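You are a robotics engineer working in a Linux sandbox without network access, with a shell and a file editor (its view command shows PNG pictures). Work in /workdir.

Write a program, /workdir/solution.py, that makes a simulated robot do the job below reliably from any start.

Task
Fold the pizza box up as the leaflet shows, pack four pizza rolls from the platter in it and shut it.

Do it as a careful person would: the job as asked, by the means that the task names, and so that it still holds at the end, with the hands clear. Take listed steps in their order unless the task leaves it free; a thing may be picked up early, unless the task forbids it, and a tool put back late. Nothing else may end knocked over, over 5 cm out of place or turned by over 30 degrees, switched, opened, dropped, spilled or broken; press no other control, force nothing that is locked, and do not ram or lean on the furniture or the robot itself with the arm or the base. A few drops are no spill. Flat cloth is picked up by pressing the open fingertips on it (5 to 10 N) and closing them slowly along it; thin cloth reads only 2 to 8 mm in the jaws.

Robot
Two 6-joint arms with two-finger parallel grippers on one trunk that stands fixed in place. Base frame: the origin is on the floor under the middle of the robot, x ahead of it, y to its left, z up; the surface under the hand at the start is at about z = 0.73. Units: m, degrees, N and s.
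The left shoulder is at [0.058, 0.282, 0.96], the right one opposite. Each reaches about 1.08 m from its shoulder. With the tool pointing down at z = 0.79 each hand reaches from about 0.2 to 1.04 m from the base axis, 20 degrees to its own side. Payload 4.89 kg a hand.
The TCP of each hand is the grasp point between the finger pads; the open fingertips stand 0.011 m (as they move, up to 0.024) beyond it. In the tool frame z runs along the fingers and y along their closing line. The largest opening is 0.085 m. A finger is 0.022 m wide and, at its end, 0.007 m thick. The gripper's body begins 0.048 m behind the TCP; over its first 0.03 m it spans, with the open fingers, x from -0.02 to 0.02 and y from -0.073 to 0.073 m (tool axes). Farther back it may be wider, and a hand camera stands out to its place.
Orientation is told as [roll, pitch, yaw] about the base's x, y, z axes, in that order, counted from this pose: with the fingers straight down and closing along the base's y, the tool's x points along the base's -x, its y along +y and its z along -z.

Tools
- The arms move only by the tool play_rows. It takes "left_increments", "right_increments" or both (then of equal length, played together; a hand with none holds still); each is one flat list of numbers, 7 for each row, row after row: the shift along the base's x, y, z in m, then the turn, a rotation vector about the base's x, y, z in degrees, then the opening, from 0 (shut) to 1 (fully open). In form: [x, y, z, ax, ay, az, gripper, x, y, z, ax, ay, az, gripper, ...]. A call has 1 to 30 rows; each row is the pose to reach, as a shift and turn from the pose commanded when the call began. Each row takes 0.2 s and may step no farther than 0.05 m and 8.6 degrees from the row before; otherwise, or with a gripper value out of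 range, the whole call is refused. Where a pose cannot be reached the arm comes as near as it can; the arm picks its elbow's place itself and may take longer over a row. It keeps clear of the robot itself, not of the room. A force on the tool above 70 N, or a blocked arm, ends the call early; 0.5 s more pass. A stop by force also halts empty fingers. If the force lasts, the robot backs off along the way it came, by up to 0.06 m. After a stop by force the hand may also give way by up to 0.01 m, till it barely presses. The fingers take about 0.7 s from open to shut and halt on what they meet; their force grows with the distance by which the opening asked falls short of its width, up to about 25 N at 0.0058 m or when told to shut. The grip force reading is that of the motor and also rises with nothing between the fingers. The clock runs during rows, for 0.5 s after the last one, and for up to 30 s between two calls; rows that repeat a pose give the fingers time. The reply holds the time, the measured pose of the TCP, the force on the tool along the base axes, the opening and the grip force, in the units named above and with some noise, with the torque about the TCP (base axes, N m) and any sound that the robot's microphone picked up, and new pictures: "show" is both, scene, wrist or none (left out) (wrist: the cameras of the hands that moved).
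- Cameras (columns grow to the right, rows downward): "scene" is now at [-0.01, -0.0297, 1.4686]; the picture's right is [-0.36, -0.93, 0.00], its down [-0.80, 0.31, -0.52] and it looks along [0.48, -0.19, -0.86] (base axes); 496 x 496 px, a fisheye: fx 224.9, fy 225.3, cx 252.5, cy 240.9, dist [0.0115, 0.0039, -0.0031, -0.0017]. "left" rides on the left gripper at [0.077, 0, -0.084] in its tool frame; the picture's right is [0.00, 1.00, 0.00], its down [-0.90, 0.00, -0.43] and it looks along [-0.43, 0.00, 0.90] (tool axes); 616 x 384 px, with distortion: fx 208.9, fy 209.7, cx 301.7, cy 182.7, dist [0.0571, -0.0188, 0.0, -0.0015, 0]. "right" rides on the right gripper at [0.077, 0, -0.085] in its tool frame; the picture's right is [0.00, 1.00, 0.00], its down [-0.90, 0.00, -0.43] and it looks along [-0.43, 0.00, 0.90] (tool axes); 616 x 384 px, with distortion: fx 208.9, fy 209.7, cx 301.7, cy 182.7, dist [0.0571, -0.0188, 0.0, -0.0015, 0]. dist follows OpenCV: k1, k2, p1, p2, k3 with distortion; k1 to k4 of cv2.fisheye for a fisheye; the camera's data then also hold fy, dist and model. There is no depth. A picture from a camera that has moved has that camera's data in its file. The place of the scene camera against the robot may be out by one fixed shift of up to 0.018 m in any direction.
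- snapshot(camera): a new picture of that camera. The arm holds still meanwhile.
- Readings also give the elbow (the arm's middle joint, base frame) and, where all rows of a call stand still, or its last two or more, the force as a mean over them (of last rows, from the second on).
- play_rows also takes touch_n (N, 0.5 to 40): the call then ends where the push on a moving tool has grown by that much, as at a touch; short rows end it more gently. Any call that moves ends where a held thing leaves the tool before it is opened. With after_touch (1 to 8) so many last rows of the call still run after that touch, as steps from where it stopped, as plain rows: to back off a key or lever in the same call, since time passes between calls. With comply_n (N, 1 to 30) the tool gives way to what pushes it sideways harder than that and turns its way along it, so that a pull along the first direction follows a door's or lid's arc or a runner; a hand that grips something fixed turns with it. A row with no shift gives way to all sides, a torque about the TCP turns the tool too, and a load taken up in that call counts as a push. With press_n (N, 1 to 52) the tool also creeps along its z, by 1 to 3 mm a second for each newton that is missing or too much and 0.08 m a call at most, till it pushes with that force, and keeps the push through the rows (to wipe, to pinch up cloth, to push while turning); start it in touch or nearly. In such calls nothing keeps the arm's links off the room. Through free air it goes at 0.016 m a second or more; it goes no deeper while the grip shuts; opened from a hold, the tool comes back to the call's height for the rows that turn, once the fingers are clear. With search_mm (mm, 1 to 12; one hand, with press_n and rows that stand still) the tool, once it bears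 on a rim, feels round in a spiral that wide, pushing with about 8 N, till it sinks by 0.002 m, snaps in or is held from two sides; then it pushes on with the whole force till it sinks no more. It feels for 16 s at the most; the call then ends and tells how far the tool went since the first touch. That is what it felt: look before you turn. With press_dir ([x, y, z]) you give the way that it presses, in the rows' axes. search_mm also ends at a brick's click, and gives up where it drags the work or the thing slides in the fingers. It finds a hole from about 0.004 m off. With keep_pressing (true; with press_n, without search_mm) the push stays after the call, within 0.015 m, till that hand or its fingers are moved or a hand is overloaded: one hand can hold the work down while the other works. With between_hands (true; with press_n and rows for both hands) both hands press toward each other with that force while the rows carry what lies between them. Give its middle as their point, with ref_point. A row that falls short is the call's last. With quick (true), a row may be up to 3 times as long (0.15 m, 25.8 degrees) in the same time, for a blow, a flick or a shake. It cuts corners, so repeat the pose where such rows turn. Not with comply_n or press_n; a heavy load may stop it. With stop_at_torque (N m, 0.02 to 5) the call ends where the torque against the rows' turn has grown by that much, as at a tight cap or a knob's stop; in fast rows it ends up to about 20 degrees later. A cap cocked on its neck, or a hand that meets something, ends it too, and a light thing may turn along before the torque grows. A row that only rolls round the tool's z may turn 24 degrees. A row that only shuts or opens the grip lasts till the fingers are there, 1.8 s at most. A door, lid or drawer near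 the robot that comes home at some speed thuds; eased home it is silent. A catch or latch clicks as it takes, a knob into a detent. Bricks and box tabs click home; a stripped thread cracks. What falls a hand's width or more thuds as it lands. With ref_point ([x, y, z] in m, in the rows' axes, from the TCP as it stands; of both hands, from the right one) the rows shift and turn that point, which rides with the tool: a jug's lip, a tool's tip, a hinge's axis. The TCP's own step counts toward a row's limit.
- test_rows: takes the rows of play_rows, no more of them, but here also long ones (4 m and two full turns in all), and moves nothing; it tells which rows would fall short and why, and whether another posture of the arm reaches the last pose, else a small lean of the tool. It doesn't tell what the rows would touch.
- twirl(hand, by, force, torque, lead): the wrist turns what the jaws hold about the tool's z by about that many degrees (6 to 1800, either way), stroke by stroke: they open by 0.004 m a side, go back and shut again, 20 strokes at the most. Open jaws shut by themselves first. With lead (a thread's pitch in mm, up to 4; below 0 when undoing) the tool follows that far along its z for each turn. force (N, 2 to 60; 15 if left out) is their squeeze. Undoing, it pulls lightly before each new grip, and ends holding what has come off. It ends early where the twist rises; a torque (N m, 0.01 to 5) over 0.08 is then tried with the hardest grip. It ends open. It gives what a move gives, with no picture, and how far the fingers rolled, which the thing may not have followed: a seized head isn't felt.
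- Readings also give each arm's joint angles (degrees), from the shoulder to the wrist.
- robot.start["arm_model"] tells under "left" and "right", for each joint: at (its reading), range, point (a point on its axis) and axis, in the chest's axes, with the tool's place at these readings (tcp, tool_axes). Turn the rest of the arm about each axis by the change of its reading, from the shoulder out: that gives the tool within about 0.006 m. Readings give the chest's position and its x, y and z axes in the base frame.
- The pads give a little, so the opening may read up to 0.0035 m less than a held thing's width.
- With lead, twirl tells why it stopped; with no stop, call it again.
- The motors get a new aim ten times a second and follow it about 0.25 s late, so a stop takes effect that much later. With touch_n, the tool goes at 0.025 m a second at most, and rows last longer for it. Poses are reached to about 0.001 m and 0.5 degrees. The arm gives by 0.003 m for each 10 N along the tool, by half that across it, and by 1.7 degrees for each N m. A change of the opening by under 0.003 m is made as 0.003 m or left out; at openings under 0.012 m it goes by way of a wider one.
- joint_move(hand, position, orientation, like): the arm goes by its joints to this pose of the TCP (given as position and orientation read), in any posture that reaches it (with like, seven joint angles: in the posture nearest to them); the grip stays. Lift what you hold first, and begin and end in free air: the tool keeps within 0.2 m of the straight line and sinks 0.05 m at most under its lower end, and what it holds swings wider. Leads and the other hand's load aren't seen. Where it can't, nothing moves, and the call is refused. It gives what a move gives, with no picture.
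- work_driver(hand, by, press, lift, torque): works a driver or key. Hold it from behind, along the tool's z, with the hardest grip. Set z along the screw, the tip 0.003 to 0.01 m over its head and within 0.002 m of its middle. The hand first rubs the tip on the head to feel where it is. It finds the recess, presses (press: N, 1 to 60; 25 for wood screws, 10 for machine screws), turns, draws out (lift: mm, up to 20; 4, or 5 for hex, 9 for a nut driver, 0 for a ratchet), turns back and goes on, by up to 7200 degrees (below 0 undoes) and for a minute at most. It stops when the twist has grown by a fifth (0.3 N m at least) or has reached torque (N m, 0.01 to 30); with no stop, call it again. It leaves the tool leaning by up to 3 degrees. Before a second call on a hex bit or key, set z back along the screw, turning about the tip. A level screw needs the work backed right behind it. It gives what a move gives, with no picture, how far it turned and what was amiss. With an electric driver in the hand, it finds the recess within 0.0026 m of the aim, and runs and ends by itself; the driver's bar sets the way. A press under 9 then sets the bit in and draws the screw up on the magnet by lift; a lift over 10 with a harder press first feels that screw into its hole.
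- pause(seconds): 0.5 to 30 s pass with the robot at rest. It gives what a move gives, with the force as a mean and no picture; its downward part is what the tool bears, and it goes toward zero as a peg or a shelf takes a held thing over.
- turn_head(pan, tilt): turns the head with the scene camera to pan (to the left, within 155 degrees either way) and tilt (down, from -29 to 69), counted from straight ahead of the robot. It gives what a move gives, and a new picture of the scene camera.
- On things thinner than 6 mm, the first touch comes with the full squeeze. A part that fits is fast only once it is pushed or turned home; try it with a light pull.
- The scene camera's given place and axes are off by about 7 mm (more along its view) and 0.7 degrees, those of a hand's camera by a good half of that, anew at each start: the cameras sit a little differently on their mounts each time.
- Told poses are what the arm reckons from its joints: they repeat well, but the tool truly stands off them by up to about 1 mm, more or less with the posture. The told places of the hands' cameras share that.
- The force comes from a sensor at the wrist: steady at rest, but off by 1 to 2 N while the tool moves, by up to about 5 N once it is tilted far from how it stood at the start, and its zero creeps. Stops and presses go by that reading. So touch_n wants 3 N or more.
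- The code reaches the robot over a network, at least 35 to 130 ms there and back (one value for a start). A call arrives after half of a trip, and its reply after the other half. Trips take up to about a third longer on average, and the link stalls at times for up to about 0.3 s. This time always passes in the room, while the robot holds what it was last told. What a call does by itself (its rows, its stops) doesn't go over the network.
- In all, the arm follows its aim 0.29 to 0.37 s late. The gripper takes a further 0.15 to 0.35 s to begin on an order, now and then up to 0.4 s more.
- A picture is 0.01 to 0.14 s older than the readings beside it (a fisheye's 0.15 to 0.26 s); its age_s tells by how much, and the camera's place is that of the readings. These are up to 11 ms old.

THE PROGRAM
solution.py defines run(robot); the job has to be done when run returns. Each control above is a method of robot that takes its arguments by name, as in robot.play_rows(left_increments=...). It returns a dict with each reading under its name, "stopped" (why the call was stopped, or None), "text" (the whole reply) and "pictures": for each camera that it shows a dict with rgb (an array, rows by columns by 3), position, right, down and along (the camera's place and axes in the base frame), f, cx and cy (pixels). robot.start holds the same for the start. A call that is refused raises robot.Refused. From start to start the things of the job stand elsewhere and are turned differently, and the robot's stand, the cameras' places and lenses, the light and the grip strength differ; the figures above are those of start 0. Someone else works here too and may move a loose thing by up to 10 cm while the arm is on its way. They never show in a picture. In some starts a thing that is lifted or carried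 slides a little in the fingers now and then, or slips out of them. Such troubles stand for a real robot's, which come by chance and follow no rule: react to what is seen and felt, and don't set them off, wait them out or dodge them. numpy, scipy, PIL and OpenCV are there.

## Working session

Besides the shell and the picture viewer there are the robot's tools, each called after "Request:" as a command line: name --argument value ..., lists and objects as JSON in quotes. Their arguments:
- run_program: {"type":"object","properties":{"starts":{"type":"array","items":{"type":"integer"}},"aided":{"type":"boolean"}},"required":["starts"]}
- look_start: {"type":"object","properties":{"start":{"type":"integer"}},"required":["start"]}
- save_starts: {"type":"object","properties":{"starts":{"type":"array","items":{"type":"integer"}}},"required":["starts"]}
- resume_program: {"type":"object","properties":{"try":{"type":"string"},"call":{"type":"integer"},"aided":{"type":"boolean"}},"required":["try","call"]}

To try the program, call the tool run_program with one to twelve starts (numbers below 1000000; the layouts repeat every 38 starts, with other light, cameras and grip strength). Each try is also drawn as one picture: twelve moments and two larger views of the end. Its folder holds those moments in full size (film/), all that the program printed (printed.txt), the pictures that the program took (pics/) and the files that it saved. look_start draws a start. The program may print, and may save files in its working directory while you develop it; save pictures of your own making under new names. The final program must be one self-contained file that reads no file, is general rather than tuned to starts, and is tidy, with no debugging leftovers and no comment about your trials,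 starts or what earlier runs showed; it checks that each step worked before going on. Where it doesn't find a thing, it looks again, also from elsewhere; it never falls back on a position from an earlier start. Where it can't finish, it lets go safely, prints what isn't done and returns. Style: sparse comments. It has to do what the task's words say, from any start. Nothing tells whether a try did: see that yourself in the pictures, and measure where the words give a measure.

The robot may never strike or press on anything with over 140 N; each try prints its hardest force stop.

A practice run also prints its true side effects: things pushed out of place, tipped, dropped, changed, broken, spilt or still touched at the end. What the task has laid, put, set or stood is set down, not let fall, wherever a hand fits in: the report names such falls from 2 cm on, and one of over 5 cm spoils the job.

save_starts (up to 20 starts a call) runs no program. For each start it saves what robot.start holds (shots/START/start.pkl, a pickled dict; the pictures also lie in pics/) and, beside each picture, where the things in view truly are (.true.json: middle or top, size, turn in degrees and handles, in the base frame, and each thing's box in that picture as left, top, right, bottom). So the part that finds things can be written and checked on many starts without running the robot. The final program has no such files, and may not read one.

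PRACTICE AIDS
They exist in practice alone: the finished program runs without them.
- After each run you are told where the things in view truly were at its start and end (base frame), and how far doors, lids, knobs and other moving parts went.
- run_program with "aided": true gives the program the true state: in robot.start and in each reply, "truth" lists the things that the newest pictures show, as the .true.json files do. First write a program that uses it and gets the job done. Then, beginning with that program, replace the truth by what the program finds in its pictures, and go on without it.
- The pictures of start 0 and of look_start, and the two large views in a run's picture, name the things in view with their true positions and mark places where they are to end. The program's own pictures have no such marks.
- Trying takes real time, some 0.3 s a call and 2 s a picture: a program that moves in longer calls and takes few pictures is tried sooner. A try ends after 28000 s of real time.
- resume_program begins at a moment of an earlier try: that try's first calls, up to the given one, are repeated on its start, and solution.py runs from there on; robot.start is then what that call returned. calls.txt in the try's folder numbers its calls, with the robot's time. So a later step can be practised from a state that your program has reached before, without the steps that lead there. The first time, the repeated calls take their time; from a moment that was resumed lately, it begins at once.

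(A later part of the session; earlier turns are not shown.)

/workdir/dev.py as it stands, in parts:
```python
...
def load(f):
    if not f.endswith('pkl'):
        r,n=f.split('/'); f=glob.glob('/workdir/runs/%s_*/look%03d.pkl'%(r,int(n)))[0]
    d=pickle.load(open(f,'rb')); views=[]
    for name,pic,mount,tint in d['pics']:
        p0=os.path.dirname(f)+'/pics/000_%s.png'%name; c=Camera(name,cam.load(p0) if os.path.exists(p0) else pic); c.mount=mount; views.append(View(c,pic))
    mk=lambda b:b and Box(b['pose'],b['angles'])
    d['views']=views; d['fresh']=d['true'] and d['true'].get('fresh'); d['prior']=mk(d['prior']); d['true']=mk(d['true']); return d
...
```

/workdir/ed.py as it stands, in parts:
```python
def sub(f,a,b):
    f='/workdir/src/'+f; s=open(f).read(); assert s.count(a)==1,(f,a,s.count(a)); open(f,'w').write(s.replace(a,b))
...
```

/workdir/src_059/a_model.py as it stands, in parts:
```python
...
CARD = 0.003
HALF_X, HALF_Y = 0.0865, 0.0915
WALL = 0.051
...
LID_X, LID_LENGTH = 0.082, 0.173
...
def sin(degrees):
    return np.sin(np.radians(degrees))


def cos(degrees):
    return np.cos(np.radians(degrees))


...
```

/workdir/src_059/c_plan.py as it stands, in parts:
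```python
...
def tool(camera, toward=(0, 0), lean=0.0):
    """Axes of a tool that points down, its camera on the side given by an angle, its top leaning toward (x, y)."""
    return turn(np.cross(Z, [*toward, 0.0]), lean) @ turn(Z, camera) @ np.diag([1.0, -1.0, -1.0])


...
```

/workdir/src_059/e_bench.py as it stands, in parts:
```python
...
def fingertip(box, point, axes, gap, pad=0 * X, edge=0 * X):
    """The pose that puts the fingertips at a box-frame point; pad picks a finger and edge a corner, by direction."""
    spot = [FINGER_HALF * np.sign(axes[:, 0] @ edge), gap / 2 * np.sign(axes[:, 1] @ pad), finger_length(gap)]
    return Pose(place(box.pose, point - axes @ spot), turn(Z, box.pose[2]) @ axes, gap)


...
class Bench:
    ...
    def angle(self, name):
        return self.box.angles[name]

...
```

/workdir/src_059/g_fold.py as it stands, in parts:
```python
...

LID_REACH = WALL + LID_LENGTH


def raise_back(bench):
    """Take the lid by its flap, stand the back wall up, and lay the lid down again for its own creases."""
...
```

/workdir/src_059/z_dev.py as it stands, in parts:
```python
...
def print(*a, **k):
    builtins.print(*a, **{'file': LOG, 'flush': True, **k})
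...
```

```bash
cd /workdir && cat src/i_shut.py src/y_run.py src/z_dev.py
```

```text
# ---------------------------------------------------------------- shutting

def on_lid(box, lid, x, along, above=0.0, back=90):
    """Box-frame point on the outer face of the lid, at these angles of the lid and the back wall."""
    return box.changed({'back': back, 'lid': lid}).point('lid', (x, HALF_Y + WALL + along, -above))


def block(bench, hand, height):
    """Set a hand's fingertips against its own end of the box, so that the box cannot slide that way."""
    sy = END[hand]

    def pose(away):
        return fingertip(bench.box, (0, sy * (HALF_Y + away), height), tool(CAMERA_SIDE[hand], (0, sy), 25), 0.07,
                         edge=-sy * Y)

    bench.hands.travel({hand: pose(0.03).shifted(0.05 * Z)}, HOVER if hand == LEFT else bench.clearance())
    bench.hands.move({hand: [pose(0.02), pose(0.002)]}, STEADY, rest=1)
    return [pose(0.025), pose(0.025).shifted(0.09 * Z)]


def inspect_lid(bench):
    """Look at a lid that is nearly shut, with the fingers together so that they do not hide its edges."""
    bench.hands.travel({hand: bench.lookout(hand, END[hand] * 0.12, 0.18).opened(0.015) for hand in HANDS}, 0.18)
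    bench.look()


def tuck_wings(bench):
    """Tip the lid forward, push a wing in with each hand and lower the lid until the sides hold the wings."""
    hands = bench.hands
    bench.look()
    if bench.angle('back') > 75 and bench.angle('lid') > 55:
        return
    box, back, lid = bench.box, bench.angle('back'), min(bench.angle('lid'), 35)

    def pose(hand, lid, out, above=0.0, back=90, along=0.15, lean=37):
        """The inner fingertip on the lid and the outer one beside the wing."""
        sx = -END[hand]
        axes = turn(X, -min(55, 0.6 * (180 - back - lid))) @ tool(CAMERA_SIDE[hand], (sx, 0), lean)
        point = on_lid(box, lid, sx * (LID_X + CARD / 2 + out - 0.05 * cos(37)), along, above, back)
        return fingertip(box, point, axes, 0.05, -sx * X, -Y)

    def both(*places):
        return {hand: [pose(hand, *place) for place in places] for hand in HANDS}

    unblock = block(bench, LEFT, 0.02)
    bench.travel({RIGHT: pose(RIGHT, lid, 0.022, 0.04, back, 0.22, 12)})
    bench.expect({'back': 50, 'lid': 22})
    rising = [pose(RIGHT, lid, 0.022, 0, b, lean=np.interp(b, [back, 90], [12, 37])) for b in np.linspace(back, 90, 10)]
    hands.move({RIGHT: [pose(RIGHT, lid, 0.022, 0.03, back, lean=12)] + rising + [pose(RIGHT, 35, 0.022)]}, 0.02, rest=1)
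    hands.move({LEFT: unblock}, 0.03)
    hands.move({LEFT: [pose(LEFT, 35, 0.03, 0.04, along=0.25), pose(LEFT, 35, 0.026, 0.03), pose(LEFT, 35, 0.022, 0.012)]}, 0.03)
    for push in (-0.009, -0.013, -0.016):
        hands.move(both((35, 0.022), (35, push)), SLOW, rest=1)
        lowered = hands.move(both(*((a, push) for a in range(38, 71, 4))), SLOW, touch_n=7)
        if lowered:
            break
        hands.move(both((35, push), (35, 0.022)), SLOW)
    last = 70 if lowered else 35
    hands.move(both((last, 0.022), (last, 0.03, 0.06)), STEADY, rest=1)
    if not lowered:
        raise Setback('a wing catches on its side')
    bench.box = bench.box.changed({'back': 90, 'lid': 68, **dict.fromkeys(WINGS, 88)})
    inspect_lid(bench)
    if bench.angle('back') < 75 or bench.angle('lid') < 55:
        bench.expect(dict.fromkeys(WINGS, 64))
        raise Setback('the wings do not hold the lid')


def shut_lid(bench):
    """Guide the flap in behind the front wall and press the lid home."""
    hands, box = bench.hands, bench.box

    def guiding(lid, out, above=0.0):
        """The inner fingertip on the lid and the outer one in front of the flap."""
        point = on_lid(box, lid, 0, LID_LENGTH + CARD / 2 + out - 0.04 * cos(32), above)
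        return fingertip(box, point, tool(0, (0, -1), lid - 58), 0.04, Y)

    def pressing(height):
        return fingertip(box, (0, -0.06, height), tool(-90), 0.07)

    unblock = block(bench, RIGHT, 0.04)
    lid = min(bench.angle('lid'), 70)
    bench.expect({'back': 90, 'lid': lid})
    bench.travel({LEFT: guiding(lid, 0.018, 0.045)})
    hands.move({LEFT: [guiding(lid, 0.018, 0.005), guiding(70, 0.014), guiding(70, -0.007)]}, SLOW, rest=1)
    lowered = hands.move({LEFT: [guiding(a, -0.007) for a in range(72, 81, 2)]}, 0.004, touch_n=6)
    hands.move({LEFT: [guiding(78, 0.012, 0.003), guiding(78, 0.015, 0.04)]}, STEADY, rest=1)
    if lowered:
        hands.travel({LEFT: pressing(0.1)}, HOVER)
        hands.move({LEFT: [pressing(WALL + 0.0005)]}, SLOW, touch_n=10)
    if not lowered or hands.measured(LEFT).tip()[2] > TABLE + WALL + 0.012:
        raise Setback('the flap catches on the front wall')
    hands.wait(4)
    bench.expect({'back': 90, 'lid': 90})
    hands.move({LEFT: [pressing(0.1)], RIGHT: unblock}, STEADY, rest=1)
    inspect_lid(bench)
    if bench.angle('back') < 84 or bench.angle('back') + bench.angle('lid') < 173:
        raise Setback('the lid does not stay shut')


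# ---------------------------------------------------------------- the job

ATTEMPTS = 4
STEPS = [
    ('place the blank', None, set_up),
    ('raise the left side', FOLDING, raise_side, -1),
    ('raise the right side', FOLDING, raise_side, 1),
    ('fold in the left back ear', FOLDING, fold_ear, -1, 1),
    ('fold in the right back ear', FOLDING, fold_ear, 1, 1),
    ('fold in the left front ear', FOLDING, fold_ear, -1, -1),
    ('fold in the right front ear', FOLDING, fold_ear, 1, -1),
    ('raise the front wall', FOLDING, raise_front),
    ('roll the front wall over', FOLDING, roll_over),
    ('raise the back wall', CREASING, raise_back),
    ('fold the flap', CREASING, crease_flap),
    ('fold the left wing', CREASING, crease_wing, -1),
    ('fold the right wing', CREASING, crease_wing, 1),
    ('raise the lid', SHUTTING, raise_lid),
    ('pack the rolls', SHUTTING, pack_rolls),
    ('tuck the wings in', SHUTTING, tuck_wings),
    ('shut the lid', SHUTTING, shut_lid),
]


def perform(bench, title, stage, step, *arguments):
    for bench.attempt in range(ATTEMPTS):
        try:
            if stage and bench.attempt:
                bench.look_again()
            if stage:
                slide_to_workplace(bench, stage)
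            step(bench, *arguments)
            bench.unsure.clear()
            return True
        except (Setback, bench.robot.Refused) as setback:
            print(f'{title}: {setback}')
            bench.withdraw()
    return False


def run(robot):
    bench = Bench(robot)
    for index, step in enumerate(STEPS):
        if not perform(bench, *step):
            print('Not done:', ', '.join(title for title, *_ in STEPS[index:]))
            return
    print('The box is folded, packed and shut.')


# ---------------------------------------------------------------- DEV HARNESS
import pickle, time, os, traceback
import builtins
LOG = open('log.txt', 'w')
def print(*a, **k):
    builtins.print(*a, **{'file': LOG, 'flush': True, **k})
np.set_printoptions(precision=4, suppress=True, linewidth=200)
TN = {'back wall': 'back', 'left back ear': ('ear', -1, 1), 'right back ear': ('ear', 1, 1), 'left front ear': ('ear', -1, -1),
      'right front ear': ('ear', 1, -1), 'lid': 'lid', 'left lid wing': ('wing', -1), 'right lid wing': ('wing', 1),
      'left side': ('side', -1), 'right side': ('side', 1), 'lid flap': 'flap', 'inner wall': 'inner', 'wall top': 'top', 'front wall': 'front'}
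SHORT = dict(zip([*TN.values(), 'base'], 'BW LBE RBE LFE RFE LID LW RW LS RS FL IW WT FW TILT'.split()))


class Spy:
    def __init__(s, robot, calls):
        s.r, s.start, s.Refused, s.calls, s.T, s.pics, s.rolls, s.t = robot, robot.start, robot.Refused, calls, {}, [], [], 0
        s.log = open('moves.txt', 'w'); s.bench = None; s.path = []; s.seen = {}; s.note(robot.start)

    def note(s, r):
        s.t = r.get('t', s.t)
        if r.get('pictures'):
            s.pics += list(r['pictures'].items())
            for x in r.get('truth') or []:
                if x['name'] == 'pizza roll':
                    s.rolls = [q for q in s.rolls if np.hypot(*np.subtract(q['centre'][:2], x['centre'][:2])) > .03] + [x]
                else:
                    s.T[x['name']] = dict(x, t=s.t)

    def __getattr__(s, name):
        def call(**k):
            peek = name == 'play_rows' and peeking()
            if peek: k['show'] = 'wrist'
            r = getattr(s.r, name)(**k); s.calls += 1; s.note(r)
            if name == 'play_rows' and s.bench and s.bench.box:
                s.path.append((s.calls, s.bench.box.pose.copy(), {h: (s.bench.hands.aim[h].position, s.bench.hands.aim[h].axes) for h in HANDS}, k))
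            if name != 'snapshot' and s.bench and s.bench.box:
                B = turn(Z, s.bench.box.pose[2]); o = place(s.bench.box.pose, [0, 0, 0]); f = lambda v: '(' + ' '.join('%.1f' % x for x in v) + ')'
                who = [fr.name for fr in traceback.extract_stack() if fr.name not in ('call', 'move', 'perform', 'run', '<module>', '_run_code', '_run_module_code', 'run_path', '_run_module_as_main')][-2:]
                a = '#%d t%.0f %s' % (s.calls, r['t'], '.'.join(who))
                for h in HANDS:
                    R = Rotation.from_euler('xyz', r[h + '_orientation'], degrees=True).as_matrix() @ tool(180)
                    tip = Pose(r[h + '_position'], R, min(OPEN, r[h + '_finger_gap'])).tip()
                    a += ' %s%s F%s g%.1f' % (h[0].upper(), f(B.T @ (tip - o) * 1000), f(B.T @ r[h + '_wrist_force']), r[h + '_finger_gap'] * 1000) + (' f%.1f' % r[h + '_finger_force'] if h == LEFT else '')
                ex = [l[:110] for l in r['text'].split('\n') if 'heard' in l or 'short by' in l]
                if r.get('stopped'): ex.append(r['stopped'][:90])
                if peek and s.truebox():
                    tb = s.truebox(); e = B.T @ [*(tb.pose - s.bench.box.pose)[:2], 0] * 1000
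                    a += ' box(%.0f %.0f %.0f)' % (e[0], e[1], wrap(tb.pose[2] - s.bench.box.pose[2])) + ''.join(' %s=%.0f' % (SHORT[n], tb.angles[n]) for n in SHORT if abs(tb.angles[n] - s.seen.get(n, 0)) > 1)
                    s.seen.update({n: v for n, v in tb.angles.items() if abs(v - s.seen.get(n, 0)) > 1})
                print(a, *ex, file=s.log, flush=True)
                ex = [x for x in ex if 'held thing' not in x]
                if ex: print('   #%d' % s.calls, '.'.join(who), *ex)
            return r
        return call

    def truebox(s):
        if 'pizza box' not in s.T: return None
        T = s.T; b = T['pizza box']; yaw = b['yaw']
        K = {'back wall': (0, .0915), 'front wall': (0, -.0915), 'left side': (-.0865, 0), 'right side': (.0865, 0), 'lid': (0, .1425), 'lid flap': (0, .3155)}
        A = [(0, 0)]; Bq = [b['centre'][:2]]
        for k, v in K.items():
            x = T.get('pizza box ' + k)
            if x and abs(x['pivot'][2] - .7315) < .002 and abs(x['t'] - b['t']) < 1.5: A.append(v); Bq.append(x['pivot'][:2])
        A = np.array(A, float); Bq = np.array(Bq)
        if len(A) > 2:
            a = (A - A.mean(0)) @ [1, 1j]; c = (Bq - Bq.mean(0)) @ [1, 1j]
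            yaw += np.clip(wrap(np.degrees(np.angle((c * a.conj()).sum())) - yaw), -.5, .5)
        o = (Bq - A @ turn(Z, yaw)[:2, :2].T).mean(0)
        box = Box((*o, yaw)).changed({v: T['pizza box ' + k]['now'] for k, v in TN.items() if 'pizza box ' + k in T})
        box.fresh = [v for k, v in TN.items() if 'pizza box ' + k in T and abs(T['pizza box ' + k]['t'] - s.t) < .9]
        if b.get('tilt'): box.angles['base'] = b['tilt']; box.angles['back'] -= b['tilt']
        return box


def peeking():
    names = [fr.name for fr in traceback.extract_stack()]
    return any(n in PEEK for n in names) and not any(n in names for n in ('travel', 'hold', 'let_go'))


_move = Hands.move
def move(s, *a, **k):
    global ROWS_PER_CALL
    ROWS_PER_CALL = PEEK_ROWS if peeking() else 30
    return _move(s, *a, **k)
Hands.move = move


_track = track
def track(views, box, names=(), tolerance=1.5, ground=None):
    k = dict(tolerance=tolerance); names = list(names)
    spy = SPY[0]; t0 = time.time(); got = _track(views, box, names, ground=ground, **k); true = spy.truebox()
    who = [fr.name for fr in traceback.extract_stack() if fr.name not in ('track', 'look', 'perform', 'run', '<module>')][-1]
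    pickle.dump(dict(pics=[(v.name, v.picture, spy.bench.cameras[v.name].mount.copy(), spy.bench.cameras[v.name].tint) for v in views], prior=vars(box),
                     names=names, true=true and vars(true), who=who, k=k), open('look%03d.pkl' % spy.calls, 'wb'))
    a = '  #%d t%.0f %s' % (spy.calls, spy.t, who); bad = got is None
    if got: a += ' %d/%d' % agreement(views, got, **k)
    else: a += ' LOST'
    if got and true:
        e = turn(Z, true.pose[2]).T @ [*(got.pose - true.pose)[:2], 0] * 1000
        a += ' err %.1f %.1f %.1f' % (e[0], e[1], wrap(got.pose[2] - true.pose[2])); bad = np.abs(e).max() > 4
        bad |= any(abs(got.angles[n] - true.angles[n]) > 10 for n in names if n in true.fresh)
    if got and not true: a += ' %s' % got.pose + ''.join(' %s=%.0f' % (SHORT[n], got.angles[n]) for n in names)
    if true:
        ref = got or box
        a += ''.join(' %s=%.0f/%.0f' % (SHORT[n], ref.angles[n], true.angles[n]) for n in SHORT if (n in names or abs(ref.angles[n] - true.angles[n]) > 4) and n in true.fresh + ['base'])
    print(a + (' BAD' if bad else ''), '%.1fs' % (time.time() - t0))
    if bad and true and CHEAT and spy.bench.tolerance < 3:
        true.pose[2] = box.pose[2] + wrap(true.pose[2] - box.pose[2])
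        true = Box(true.pose, box.changed({n: true.angles[n] for n in true.fresh + ['base'] if abs(true.angles[n] - box.angles[n]) > 2}).angles)
        return true
    return got


_find_rolls = find_rolls
def find_rolls(view, middle, *a):
    spy = SPY[0]; got = _find_rolls(view, middle, *a); true = np.array([x['centre'][:2] for x in spy.rolls] or [[9, 9]])
    who = [fr.name for fr in traceback.extract_stack()][-2]
    c = spy.bench.cameras[view.name]
    pickle.dump(dict(pics=[(view.name, view.picture, c.mount.copy(), c.tint)], prior=vars(spy.bench.box), middle=middle, true=None, rolls=true, who=who), open('roll%03d.pkl' % spy.calls, 'wb'))
    print('  #%d t%.0f %s' % (spy.calls, spy.t, who), *['(%.0f %.0f)e%.0f' % (*in_box_frame(spy.bench.box, g) * 1000, min(99, np.linalg.norm(true - g, axis=1).min() * 1000)) for g in got])
    return got


SPY = [None]
def run(robot):
    state = pickle.load(open(RESUME, 'rb')) if RESUME else None
    spy = SPY[0] = Spy(robot, state['calls'] if state else 0)
    if state:
        bench = Bench.__new__(Bench); bench.robot = spy; bench.unsure = set(); bench.tolerance = 2.0; bench.attempt = 0
        robot.start['arm_model'] = state.get('model') or pickle.load(open('/workdir/shots/25/start.pkl', 'rb'))['arm_model']; bench.hands = Hands(spy)
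        mk = lambda C, d: (lambda o: (o.__dict__.update(d), o)[1])(C.__new__(C))
        bench.__dict__.update(state['plain']); bench.tolerance = 2.0
        bench.hands.arms = {h: mk(Arm, d) for h, d in state['arms'].items()}; bench.cameras = {h: mk(Camera, d) for h, d in state['cameras'].items()}
        bench.box = mk(Box, state['box']); bench.ground = mk(Ground, state['ground']); bench.hands.aim = {h: mk(Pose, d) for h, d in state['aim'].items()}
        spy.T = state['T']
    else:
        bench = Bench(spy)
    spy.bench = bench
    global ATTEMPTS
    if ONCE: ATTEMPTS = 1
    for index, step in enumerate(STEPS):
        if state and index < state['index'] or ONLY and index not in ONLY: continue
        if ONLY and step[1]: step = step[0], FOLDING, *step[2:]
        if index:
            pickle.dump(dict(index=index, calls=spy.calls, model=robot.start['arm_model'], arms={h: vars(a) for h, a in bench.hands.arms.items()}, cameras={h: vars(a) for h, a in bench.cameras.items()},
                             box=vars(bench.box), ground=vars(bench.ground), aim={h: vars(a) for h, a in bench.hands.aim.items()}, T=spy.T,
                             plain={k: v for k, v in vars(bench).items() if k not in ('robot', 'hands', 'arms', 'cameras', 'box', 'ground')}), open('state%02d.pkl' % index, 'wb'))
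        pickle.dump(spy.path, open('path.pkl', 'wb'))
        if index >= UNTIL and index: return
        print('[%d] #%d t%.0f %s' % (index, spy.calls, spy.t, step[0]), bench.box.pose.round(3) if bench.box else '')
        if not perform(bench, *step):
            print('Not done:', step[0]); builtins.print('Not done:', step[0]); return
    pickle.dump(spy.path, open('path.pkl', 'wb')); print('ALL DONE #%d t%.0f' % (spy.calls, spy.t)); builtins.print('ALL DONE')
```

```bash
cd /workdir && cat mv.sh; sed -n '/^\[13\]/,/^\[14\]/p' runs/059_start83/log.txt | cut -c1-220; ./mv.sh B 213 232 059_start83 | cut -c1-260; ls runs/059_start83 | grep -v pkl
```

```text
#!/bin/bash
# mv.sh [L|R|B] [from] [to] [run]: moves of the last run
d=$(ls -d /workdir/runs/${4} /workdir/runs/${4}* 2>/dev/null | head -1); [ -z "$4" ] && d=$(ls -d /workdir/runs/* | tail -1)
awk -v a=${2:-0} -v b=${3:-9999} '{n=substr($1,2)+0} n>=a&&n<=b' $d/moves.txt | sed -E 's/ stopped in row ([0-9]+).*held thing.*/ HT\1/; s/^(#[0-9]+ t[0-9]+) [a-z_]+\./\1 /' | { if [ "$1" = L ]; then sed -E 's/ R\([^)]*\) F\([^)]*\) g[0-9.]+//'; elif [ "$1" = R ]; then sed -E 's/ L\([^)]*\) F\([^)]*\) g[0-9.]+( f[-0-9.]+)?//'; else cat; fi; }
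[13] #210 t419 raise the lid [  0.632  -0.093 149.765]
  #214 t424 hold 243/284 err 0.6 -1.4 0.3 0.1s
  #218 t428 hold 174/210 err 0.7 -1.6 0.7 LBE=85/90 0.2s
   #220 raise_lid stopped in row 9 (right hand): the force on the tool passed its limit at 70 N (the reading
raise the lid: a hand was stopped: stopped in row 9 (right hand): the force on the tool passed its limit at 70 N (the readings are from after the stop); the commanded pose is now the measured one
  #227 t448 look_again 339/368 err 0.8 -1.0 0.6 RBE=83/88 0.1s
  #230 t450 hold 235/277 err 0.9 -1.2 0.3 0.1s
  #234 t454 hold 174/209 err 1.0 -1.3 0.7 LBE=85/90 0.2s
  #243 t481 raise_lid 114/146 err 1.3 -1.7 1.3 LBE=85/90 RBE=80/88 3.0s
[14] #244 t485 pack the rolls [  0.636  -0.088 150.279]
#215 t427 hold L(-0.6 -40.7 11.4) F(-1.0 -1.4 -2.8) g40.0 f0.0 R(-1.5 283.3 119.7) F(-1.2 -1.1 -0.4) g50.0
#216 t428 press L(-1.4 -40.7 6.0) F(4.3 1.5 23.1) g42.4 f5.7 R(-1.1 283.4 119.9) F(-1.4 -0.7 -0.1) g50.0
#219 t433 travel L(-2.0 -40.5 5.8) F(5.3 1.8 39.3) g44.0 f9.5 R(-0.4 288.0 84.3) F(-2.0 -0.2 -0.9) g85.3
#220 t435 raise_lid L(-3.5 -41.3 6.4) F(0.1 -2.0 3.5) g40.0 f0.3 R(-1.2 287.7 18.2) F(0.7 -1.2 5.5) g85.3 stopped in row 9 (right hand): the force on the tool passed its limit at 70 N (the reading
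#221 t438 back_off L(-3.5 -41.3 6.4) F(0.6 -2.3 3.2) g40.0 f0.3 R(-0.6 331.6 84.2) F(-2.0 -0.8 -0.9) g85.3
#222 t439 let_go L(-3.5 -40.3 44.6) F(-0.1 -0.5 -2.7) g40.0 f0.1 R(-0.6 331.6 84.1) F(-2.1 -1.0 -1.2) g85.3
#223 t442 grip L(-3.5 -41.0 46.5) F(-0.4 -0.6 -2.7) g52.1 f0.0 R(-0.6 331.6 84.1) F(-2.0 -0.7 -1.3) g85.3
#224 t443 back_off L(-4.2 -68.5 121.3) F(-0.6 -1.0 -3.6) g52.1 f0.1 R(-0.6 331.6 84.1) F(-2.0 -0.8 -1.0) g85.3
#225 t448 travel L(0.2 -79.8 266.1) F(0.1 -0.3 -2.1) g14.9 f0.2 R(1.0 179.5 265.9) F(-0.7 -0.3 0.4) g15.1
#228 t450 travel L(0.1 -40.2 90.1) F(-0.6 -0.7 -2.9) g40.0 f0.1 R(-0.5 280.2 120.1) F(-1.1 -0.4 0.2) g50.0
#231 t453 hold L(0.0 -40.0 11.8) F(-1.2 -1.2 -2.7) g40.0 f0.0 R(-1.8 280.3 120.2) F(-1.0 -0.5 0.3) g50.0
#232 t454 press L(-0.7 -39.9 6.1) F(4.9 0.9 21.6) g42.1 f5.8 R(-1.4 280.7 120.5) F(-0.8 -0.0 0.2) g50.0
calls.txt
film
film.png
log.txt
moves.txt
pics
printed.txt
solution.py
```

```bash
cd /workdir && sed -n '/^\[14\]/,/^\[15\]/p' runs/059_start92/log.txt | cut -c1-200
```

```text
[14] #218 t452 pack the rolls [  0.634  -0.117 146.75 ]
  #221 t455 free_spots 200/212 err -0.4 -2.3 -0.2 BW=47/41 LID=9/17 0.1s
  #221 t455 free_spots
  #223 t458 look_for_rolls (-99 -247)e3 (-212 -298)e1 (-122 -325)e1 (-186 -221)e4
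  #225 t461 take_roll (-101 -245)e2 (-212 -298)e1 (-123 -323)e2 (-186 -218)e2
   #234 put_roll.carry_roll stopped in row 5 (left hand): the force on the tool changed by as much as was asked; the c
  #239 t483 free_spots 201/212 err -0.4 -2.1 -0.2 BW=47/41 LID=10/17 0.2s
  #239 t483 free_spots (-32 34)e2
  #241 t487 look_for_rolls (-212 -298)e1 (-188 -219)e3 (-122 -325)e1
  #243 t489 take_roll (-214 -299)e3 (-122 -325)e1
   #252 put_roll.carry_roll stopped in row 5 (left hand): the force on the tool changed by as much as was asked; the c
  #257 t513 free_spots 198/210 err -0.4 -2.3 -0.1 BW=46/41 LID=11/17 0.1s
  #257 t513 free_spots (33 34)e3 (-32 34)e2
  #259 t516 look_for_rolls (-213 -298)e1 (-187 -221)e4
  #261 t519 take_roll (-188 -219)e3 (-214 -299)e3
  #275 t541 free_spots 182/198 err -0.8 -2.4 -0.2 BW=46/41 LID=11/17 0.1s
  #275 t541 free_spots (33 34)e4 (-33 -34)e5 (-32 34)e2
  #277 t545 look_for_rolls (-212 -298)e1 (-35 -7)e22
  #279 t548 take_roll (33 35)e2 (-33 -32)e3 (-31 34)e3
  #282 t551 free_spots 182/199 err -0.7 -2.1 -0.2 LID=12/17 0.1s
  #282 t551 free_spots (-33 -34)e4 (33 34)e3 (-32 34)e2
  #284 t555 look_for_rolls (-212 -298)e1 (-37 -9)e21
  #286 t558 take_roll (33 35)e2 (-33 -33)e3 (-31 33)e3
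  #289 t561 free_spots 179/198 err -0.8 -2.0 -0.2 LID=12/17 0.2s
  #289 t561 free_spots (-33 -34)e4 (-32 34)e2 (33 34)e3
  #291 t565 look_for_rolls (-212 -298)e1
  #293 t567 take_roll (-213 -299)e3
   #302 put_roll.carry_roll stopped in row 5 (left hand): the force on the tool changed by as much as was asked; the c
  #307 t590 free_spots 187/201 err -0.4 -2.2 -0.1 LID=13/17 0.1s
  #307 t590 free_spots (-33 -34)e5 (33 34)e3 (-32 34)e2
  #309 t595 look_for_rolls (-100 -247)e3 (-35 -7)e22
  #311 t598 take_roll (33 35)e2 (-31 34)e3 (-33 -32)e3
  #314 t601 free_spots 181/198 err -0.6 -2.1 -0.1 LID=13/17 0.2s
  #314 t601 free_spots (-33 -34)e4 (33 34)e3 (-32 34)e2
  #316 t605 look_for_rolls (-99 -247)e3 (-35 -8)e22
  #318 t608 take_roll (33 35)e2 (-31 33)e3 (-33 -33)e3
  #321 t611 free_spots 179/196 err -0.7 -2.0 -0.1 LID=13/17 0.2s
  #321 t611 free_spots (33 34)e3 (-33 -34)e4 (-32 34)e2
  #323 t615 look_for_rolls (-99 -247)e3 (-35 -8)e22
  #325 t618 take_roll (33 35)e2 (-31 33)e3 (-33 -33)e3
  #328 t621 free_spots 179/197 err -0.6 -2.0 -0.2 0.1s
  #328 t621 free_spots (-33 -34)e4 (33 34)e3 (-32 34)e2
  #330 t625 look_for_rolls (-99 -247)e3 (-35 -8)e22
  #332 t628 take_roll (33 35)e2 (-33 -33)e3 (-31 33)e3
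  #335 t631 free_spots 184/200 err -0.6 -2.0 -0.1 0.1s
  #335 t631 free_spots (-33 -34)e4 (33 34)e3 (-32 34)e2
  #337 t635 look_for_rolls (-99 -247)e3 (-35 -8)e22
  #339 t638 take_roll (33 35)e2 (-33 -33)e3 (-31 33)e3
  #342 t641 free_spots 181/198 err -0.6 -2.2 -0.1 0.1s
  #342 t641 free_spots (-33 -34)e5 (33 34)e3 (-32 34)e2
  #344 t645 look_for_rolls (-99 -247)e3 (-35 -8)e22
  #346 t648 take_roll (33 35)e2 (-33 -33)e3 (-31 34)e3
pack the rolls: the rolls are not all in the box
  #350 t655 look_again 234/267 err 0.3 -2.2 0.0 FL=92/97 0.1s
  #353 t658 free_spots 202/222 err -0.6 -2.1 -0.2 FL=93/97 0.2s
  #353 t658 free_spots (-33 -34)e4 (-32 34)e2 (33 34)e3
  #355 t661 look_for_rolls (-99 -247)e3 (-35 -8)e22
  #357 t664 take_roll (-31 33)e3 (-33 -33)e3 (33 35)e2
  #360 t668 free_spots 204/223 err -1.1 -2.1 -0.2 0.2s
  #360 t668 free_spots (-33 -34)e5 (-32 34)e2 (33 34)e3
  #362 t671 look_for_rolls (-98 -247)e3 (-35 -8)e22
  #364 t674 take_roll (33 35)e2 (-32 -33)e3 (-31 33)e3
  #367 t678 free_spots 206/225 err -0.8 -2.0 -0.2 0.1s
  #367 t678 free_spots (-33 -34)e4 (-32 34)e2 (33 34)e3
  #369 t681 look_for_rolls (-99 -247)e3
  #371 t683 take_roll (-99 -247)e3 (-33 32)e3
  #385 t707 free_spots 204/223 err -0.8 -2.3 -0.2 0.1s
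  #385 t707 free_spots (-33 -34)e5 (-32 34)e2 (33 34)e3 (33 -28)e0
[15] #385 t707 tuck the wings in [  0.636  -0.118 146.394]
```

```bash
cd /workdir && export OMP_NUM_THREADS=1; python3 - <<'E'
import pickle,glob
for d in sorted(glob.glob('runs/059_*')):
    s=pickle.load(open(d+'/state13.pkl','rb'))
    n=s['calls']
    fs=sorted(f for f in glob.glob(d+'/look*.pkl') if int(f[-7:-4])>n)[:3]
    out=[]
    for f in fs:
        L=pickle.load(open(f,'rb'))
        p=L['prior']['angles']; t=L['true']['angles']
        out.append('%s %s prior %.1f/%.1f/%.1f true %.1f/%.1f/%.1f'%(f[-7:-4],L['who'],p['base'],p['back'],p['lid'],t['base'],t['back'],t['lid']))
    print(d[-8:],*out,sep=' | ')
E
sed -n '/^\[9\]/,/^\[13\]/p' runs/059_start83/log.txt | cut -c1-160; grep -h "raise_lid" runs/059_start{83,90,76}/moves.txt | cut -c1-200 | head -30
```

```text
start102 | 204 hold prior 0.0/5.0/0.0 true 0.0/1.3/-1.1 | 208 hold prior 0.0/0.7/0.0 true 0.0/1.3/-1.1 | 217 raise_lid prior 0.0/41.0/18.0 true 0.0/1.3/-1.1
start106 | 234 hold prior 0.0/0.0/0.0 true 0.0/1.1/-1.0 | 238 hold prior 0.0/0.0/0.0 true 0.0/1.1/-1.0 | 247 raise_lid prior 0.0/41.0/18.0 true 0.0/1.1/-1.0
start108 | 206 slide_by_side prior 0.0/5.0/0.0 true 0.0/2.0/-1.1 | 213 slide_by_side prior 0.0/1.1/0.0 true 0.0/2.2/-1.3 | 216 hold prior 0.0/0.8/0.0 true 0.0/2.2/-1.3
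start111 | 215 hold prior 0.0/0.0/0.0 true 0.0/1.2/-1.1 | 219 hold prior 0.0/0.0/0.0 true 0.0/1.2/-1.1 | 228 raise_lid prior 0.0/41.0/18.0 true 0.0/1.2/-1.1
_start76 | 220 hold prior 0.0/0.0/0.0 true 0.0/1.4/-1.1 | 224 hold prior 0.0/0.0/0.0 true 0.0/1.4/-1.1 | 233 raise_lid prior 0.0/41.0/18.0 true 0.0/1.4/-1.1
_start77 | 206 slide_by_side prior 0.0/0.0/0.0 true 0.0/1.1/-1.0 | 213 slide_by_side prior 0.0/0.0/0.0 true 0.0/1.3/-1.1 | 216 hold prior 0.0/0.0/0.0 true 0.0/1.3/-1.1
_start78 | 217 hold prior 0.0/0.0/0.0 true 0.0/1.4/-1.1 | 221 hold prior 0.0/0.0/0.0 true 0.0/1.4/-1.1 | 230 raise_lid prior 0.0/41.0/18.0 true 0.0/1.4/-1.1
_start83 | 214 hold prior 0.0/0.0/0.0 true 0.0/1.5/-1.1 | 218 hold prior 0.0/0.0/0.0 true 0.0/1.5/-1.1 | 227 look_again prior 0.0/0.0/0.0 true 0.0/1.5/-1.1
_start87 | 216 hold prior 0.0/5.0/0.0 true 0.0/1.1/-1.0 | 220 hold prior 0.0/0.4/0.0 true 0.0/1.1/-1.0 | 229 raise_lid prior 0.0/41.0/18.0 true 0.0/1.1/-1.0
_start90 | 205 hold prior 0.0/5.0/0.0 true 0.0/0.8/-0.9 | 209 hold prior 0.0/-0.1/0.0 true 0.0/0.8/-0.9 | 218 raise_lid prior 0.0/41.0/18.0 true 0.0/8.6/-0.9
_start92 | 204 hold prior 0.0/5.0/0.0 true 0.0/1.3/-1.1 | 208 hold prior 0.0/0.2/0.0 true 0.0/1.3/-1.1 | 217 raise_lid prior 0.0/41.0/18.0 true 0.0/1.3/-1.1
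_start98 | 233 slide_by_side prior 0.0/5.0/0.0 true 0.0/1.1/-1.0 | 240 slide_by_side prior 0.0/0.1/0.0 true 0.0/1.2/-1.3 | 243 hold prior 0.0/0.9/0.0 true 0.0/1.2/-1.3
[9] #142 t273 raise the back wall [  0.634  -0.091 149.547]
  #146 t279 hold 245/261 err 1.2 1.0 0.3 0.1s
  #150 t284 hold 155/163 err 2.2 1.4 0.5 TILT=0/0 0.2s
  #164 t314 hold 151/177 err 1.1 -1.0 0.4 FL=88/89 TILT=0/0 0.4s
  #172 t335 hold 151/165 err 1.9 -0.2 0.2 FL=92/89 TILT=0/0 0.3s
  #177 t341 raise_back 166/178 err 2.7 0.9 0.6 FL=49/49 TILT=0/2 0.4s
[10] #177 t341 fold the flap [  0.632  -0.093 149.941]
  #184 t364 inspect 143/168 err 2.4 1.4 0.4 FL=103/103 0.2s
[11] #184 t364 fold the left wing [  0.631  -0.093 149.938]
  #197 t391 inspect 143/159 err 1.6 0.7 0.2 LW=65/65 0.2s
[12] #197 t391 fold the right wing [  0.633  -0.093 149.724]
  #210 t419 inspect 131/143 err 2.3 0.8 0.4 RW=67/65 0.3s
[13] #210 t419 raise the lid [  0.632  -0.093 149.765]
#215 t427 raise_lid.hold L(-0.6 -40.7 11.4) F(-1.0 -1.4 -2.8) g40.0 f0.0 R(-1.5 283.3 119.7) F(-1.2 -1.1 -0.4) g50.0
#220 t435 raise_lid L(-3.5 -41.3 6.4) F(0.1 -2.0 3.5) g40.0 f0.3 R(-1.2 287.7 18.2) F(0.7 -1.2 5.5) g85.3 stopped in row 9 (right hand): the force on the tool passed its limit at 70 N (the reading
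#231 t453 raise_lid.hold L(0.0 -40.0 11.8) F(-1.2 -1.2 -2.7) g40.0 f0.0 R(-1.8 280.3 120.2) F(-1.0 -0.5 0.3) g50.0
#236 t466 raise_lid L(-2.2 -42.4 5.8) F(4.8 -2.2 40.4) g43.5 f10.3 R(-0.1 209.6 168.7) F(-1.6 -0.2 -1.3) g85.3
#237 t468 raise_lid L(-2.3 -42.4 5.8) F(4.7 -2.3 40.7) g43.5 f10.7 R(0.2 160.3 207.6) F(-1.1 -0.4 -1.2) g85.3
#238 t472 raise_lid L(-2.3 -42.3 5.8) F(4.7 -2.5 40.3) g43.5 f10.2 R(0.1 -17.0 186.2) F(-2.0 0.3 -0.9) g40.5
#239 t475 raise_lid.wait L(-2.3 -42.3 5.8) F(4.7 -2.6 40.2) g43.5 f10.6 R(-0.0 -16.9 186.3) F(-2.2 -0.0 -0.9) g40.5
#240 t480 raise_lid L(-2.3 -42.3 5.8) F(4.6 -2.2 40.1) g43.5 f10.8 R(-0.8 208.6 176.6) F(-2.1 -1.5 -0.6) g85.3
#241 t481 raise_lid L(-2.3 -42.3 5.8) F(4.9 -2.2 40.2) g43.5 f10.4 R(-0.0 256.1 274.1) F(-1.7 -0.9 -1.4) g85.3
#244 t485 raise_lid.let_go L(-0.0 -37.1 24.8) F(-0.5 -0.5 -2.8) g39.7 f0.0 R(1.6 258.7 273.4) F(-1.5 -1.0 -1.2) g85.3 stopped in row 5 (left hand): the held thing left the tool; the commanded pose is 
#206 t418 raise_lid.hold L(-0.6 -39.8 11.9) F(-0.3 -0.4 0.4) g38.7 f0.0 R(-4.1 281.5 119.8) F(-0.4 -1.0 1.1) g49.3
#211 t430 raise_lid L(-2.5 -42.3 5.5) F(5.3 -2.6 39.0) g42.4 f8.8 R(0.6 210.4 167.7) F(-0.0 -1.4 1.1) g85.1
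#212 t432 raise_lid L(-2.5 -42.3 5.5) F(4.9 -2.8 38.8) g42.4 f9.0 R(0.1 161.8 206.6) F(-0.1 -2.3 1.1) g85.1
#213 t436 raise_lid L(-2.5 -42.2 5.5) F(5.4 -3.0 38.8) g42.4 f9.2 R(0.3 -16.9 185.9) F(-0.3 -2.7 1.0) g40.0
#214 t439 raise_lid.wait L(-2.6 -42.2 5.5) F(5.0 -2.6 38.8) g42.4 f9.7 R(0.3 -16.8 185.9) F(-0.5 -2.9 1.1) g40.0
#215 t444 raise_lid L(-2.6 -42.2 5.5) F(5.0 -2.5 38.9) g42.4 f10.1 R(-0.0 208.9 176.2) F(0.3 -1.8 1.5) g85.1
#216 t445 raise_lid L(-2.7 -42.1 5.5) F(5.1 -2.5 39.0) g42.4 f9.6 R(-0.2 257.1 274.3) F(-0.8 -2.0 0.7) g85.1
#228 t465 raise_lid.hold L(0.5 -39.9 12.2) F(-0.6 0.0 0.4) g40.3 f0.0 R(1.0 279.8 119.5) F(-0.9 -0.9 0.3) g49.9
#233 t480 raise_lid L(-1.6 -40.7 6.1) F(3.4 0.5 40.4) g41.9 f8.3 R(-0.3 187.6 188.3) F(0.1 -1.6 0.8) g85.1
#234 t482 raise_lid L(-1.6 -40.7 6.1) F(3.3 1.0 39.8) g41.9 f8.9 R(0.0 161.9 205.4) F(-0.4 -1.4 1.2) g85.1
#235 t485 raise_lid L(-2.0 -41.1 6.3) F(4.3 -2.8 38.1) g42.4 f10.1 R(0.3 -13.0 187.7) F(2.9 10.1 7.1) g40.8
#236 t489 raise_lid.wait L(-2.3 -41.3 6.3) F(1.5 -2.7 39.7) g42.9 f10.1 R(0.2 -13.0 187.7) F(3.1 9.4 6.8) g40.8
#237 t493 raise_lid L(-2.0 -41.2 6.0) F(4.2 0.2 39.6) g41.9 f8.6 R(-0.6 208.8 175.8) F(-0.2 -1.8 1.8) g85.1
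#238 t495 raise_lid L(-2.0 -41.2 6.0) F(4.5 -0.3 39.7) g41.9 f8.8 R(0.3 256.6 274.1) F(-0.9 -2.1 0.9) g85.1
#241 t498 raise_lid.let_go L(1.3 -40.5 27.7) F(-0.0 -0.4 0.2) g39.2 f0.0 R(-0.8 256.2 273.5) F(-0.4 -1.9 0.9) g85.1 stopped in row 5 (left hand): the held thing left the tool; the commanded pose is no
#221 t438 raise_lid.hold L(0.2 -39.9 11.6) F(-0.3 -0.7 1.2) g40.1 f0.0 R(-4.1 281.9 119.4) F(-0.5 -0.5 -0.2) g50.0
#226 t450 raise_lid L(-1.7 -42.7 5.8) F(5.7 -4.1 38.0) g44.1 f9.4 R(-0.8 211.7 169.9) F(-0.1 6.1 3.1) g85.7
#227 t453 raise_lid L(-1.8 -42.8 5.8) F(5.6 -3.4 38.5) g44.1 f9.3 R(-0.8 161.2 208.6) F(-1.4 3.9 4.5) g85.7
#228 t457 raise_lid L(-1.8 -42.8 5.8) F(5.7 -4.0 38.0) g44.5 f10.1 R(0.2 -16.6 186.0) F(-1.2 1.6 -1.0) g40.5
#229 t460 raise_lid.wait L(-1.8 -42.7 5.7) F(5.8 -3.8 38.5) g44.1 f9.7 R(-0.0 -16.5 186.2) F(-1.7 1.2 -0.9) g40.5
```

```bash
cd /workdir && cat ed.py && python3 - <<'E'
from ed import *
sub('g_fold', '''LID_REACH = WALL + LID_LENGTH


def raise_back''', '''def by_flap(box, angle, lean, gap):
    """The pose that holds the flap by its faces while the back wall and the lid stand at this angle."""
    hinge = np.array([0, HALF_Y + LID_REACH * cos(angle), CARD / 2 + LID_REACH * sin(angle)])
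    return fingertip(box, hinge + 0.022 * np.array([0, -sin(lean), cos(lean)]), tool(0, (0, -1), lean), gap)


def raise_back''')
E
git status 2>/dev/null | head -3; grep -n "by_flap\|LID_REACH =" src/*.py
```

```text
def sub(f,a,b):
    f='/workdir/src/'+f; s=open(f).read(); assert s.count(a)==1,(f,a,s.count(a)); open(f,'w').write(s.replace(a,b))
def redef(f,name,text):
    import re
    f='/workdir/src/'+f; s=open(f).read()
    m=re.search(r'^( *)(def|class) %s\b'%name,s,re.M); ind=len(m[1]); lines=s[m.start():].split('\n'); k=1
    while k<len(lines) and (not lines[k].strip() or len(lines[k])-len(lines[k].lstrip())>ind): k+=1
    while not lines[k-1].strip(): k-=1
    open(f,'w').write(s[:m.start()]+'\n'.join([text.strip('\n')]+lines[k:]))
src/g_fold.py:119:LID_REACH = WALL + LID_LENGTHTraceback (most recent call last):
  File "<stdin>", line 2, in <module>
  File "/workdir/ed.py", line 2, in sub
    f='/workdir/src/'+f; s=open(f).read(); assert s.count(a)==1,(f,a,s.count(a)); open(f,'w').write(s.replace(a,b))
                           ~~~~^^^
FileNotFoundError: [Errno 2] No such file or directory: '/workdir/src/g_fold'
```

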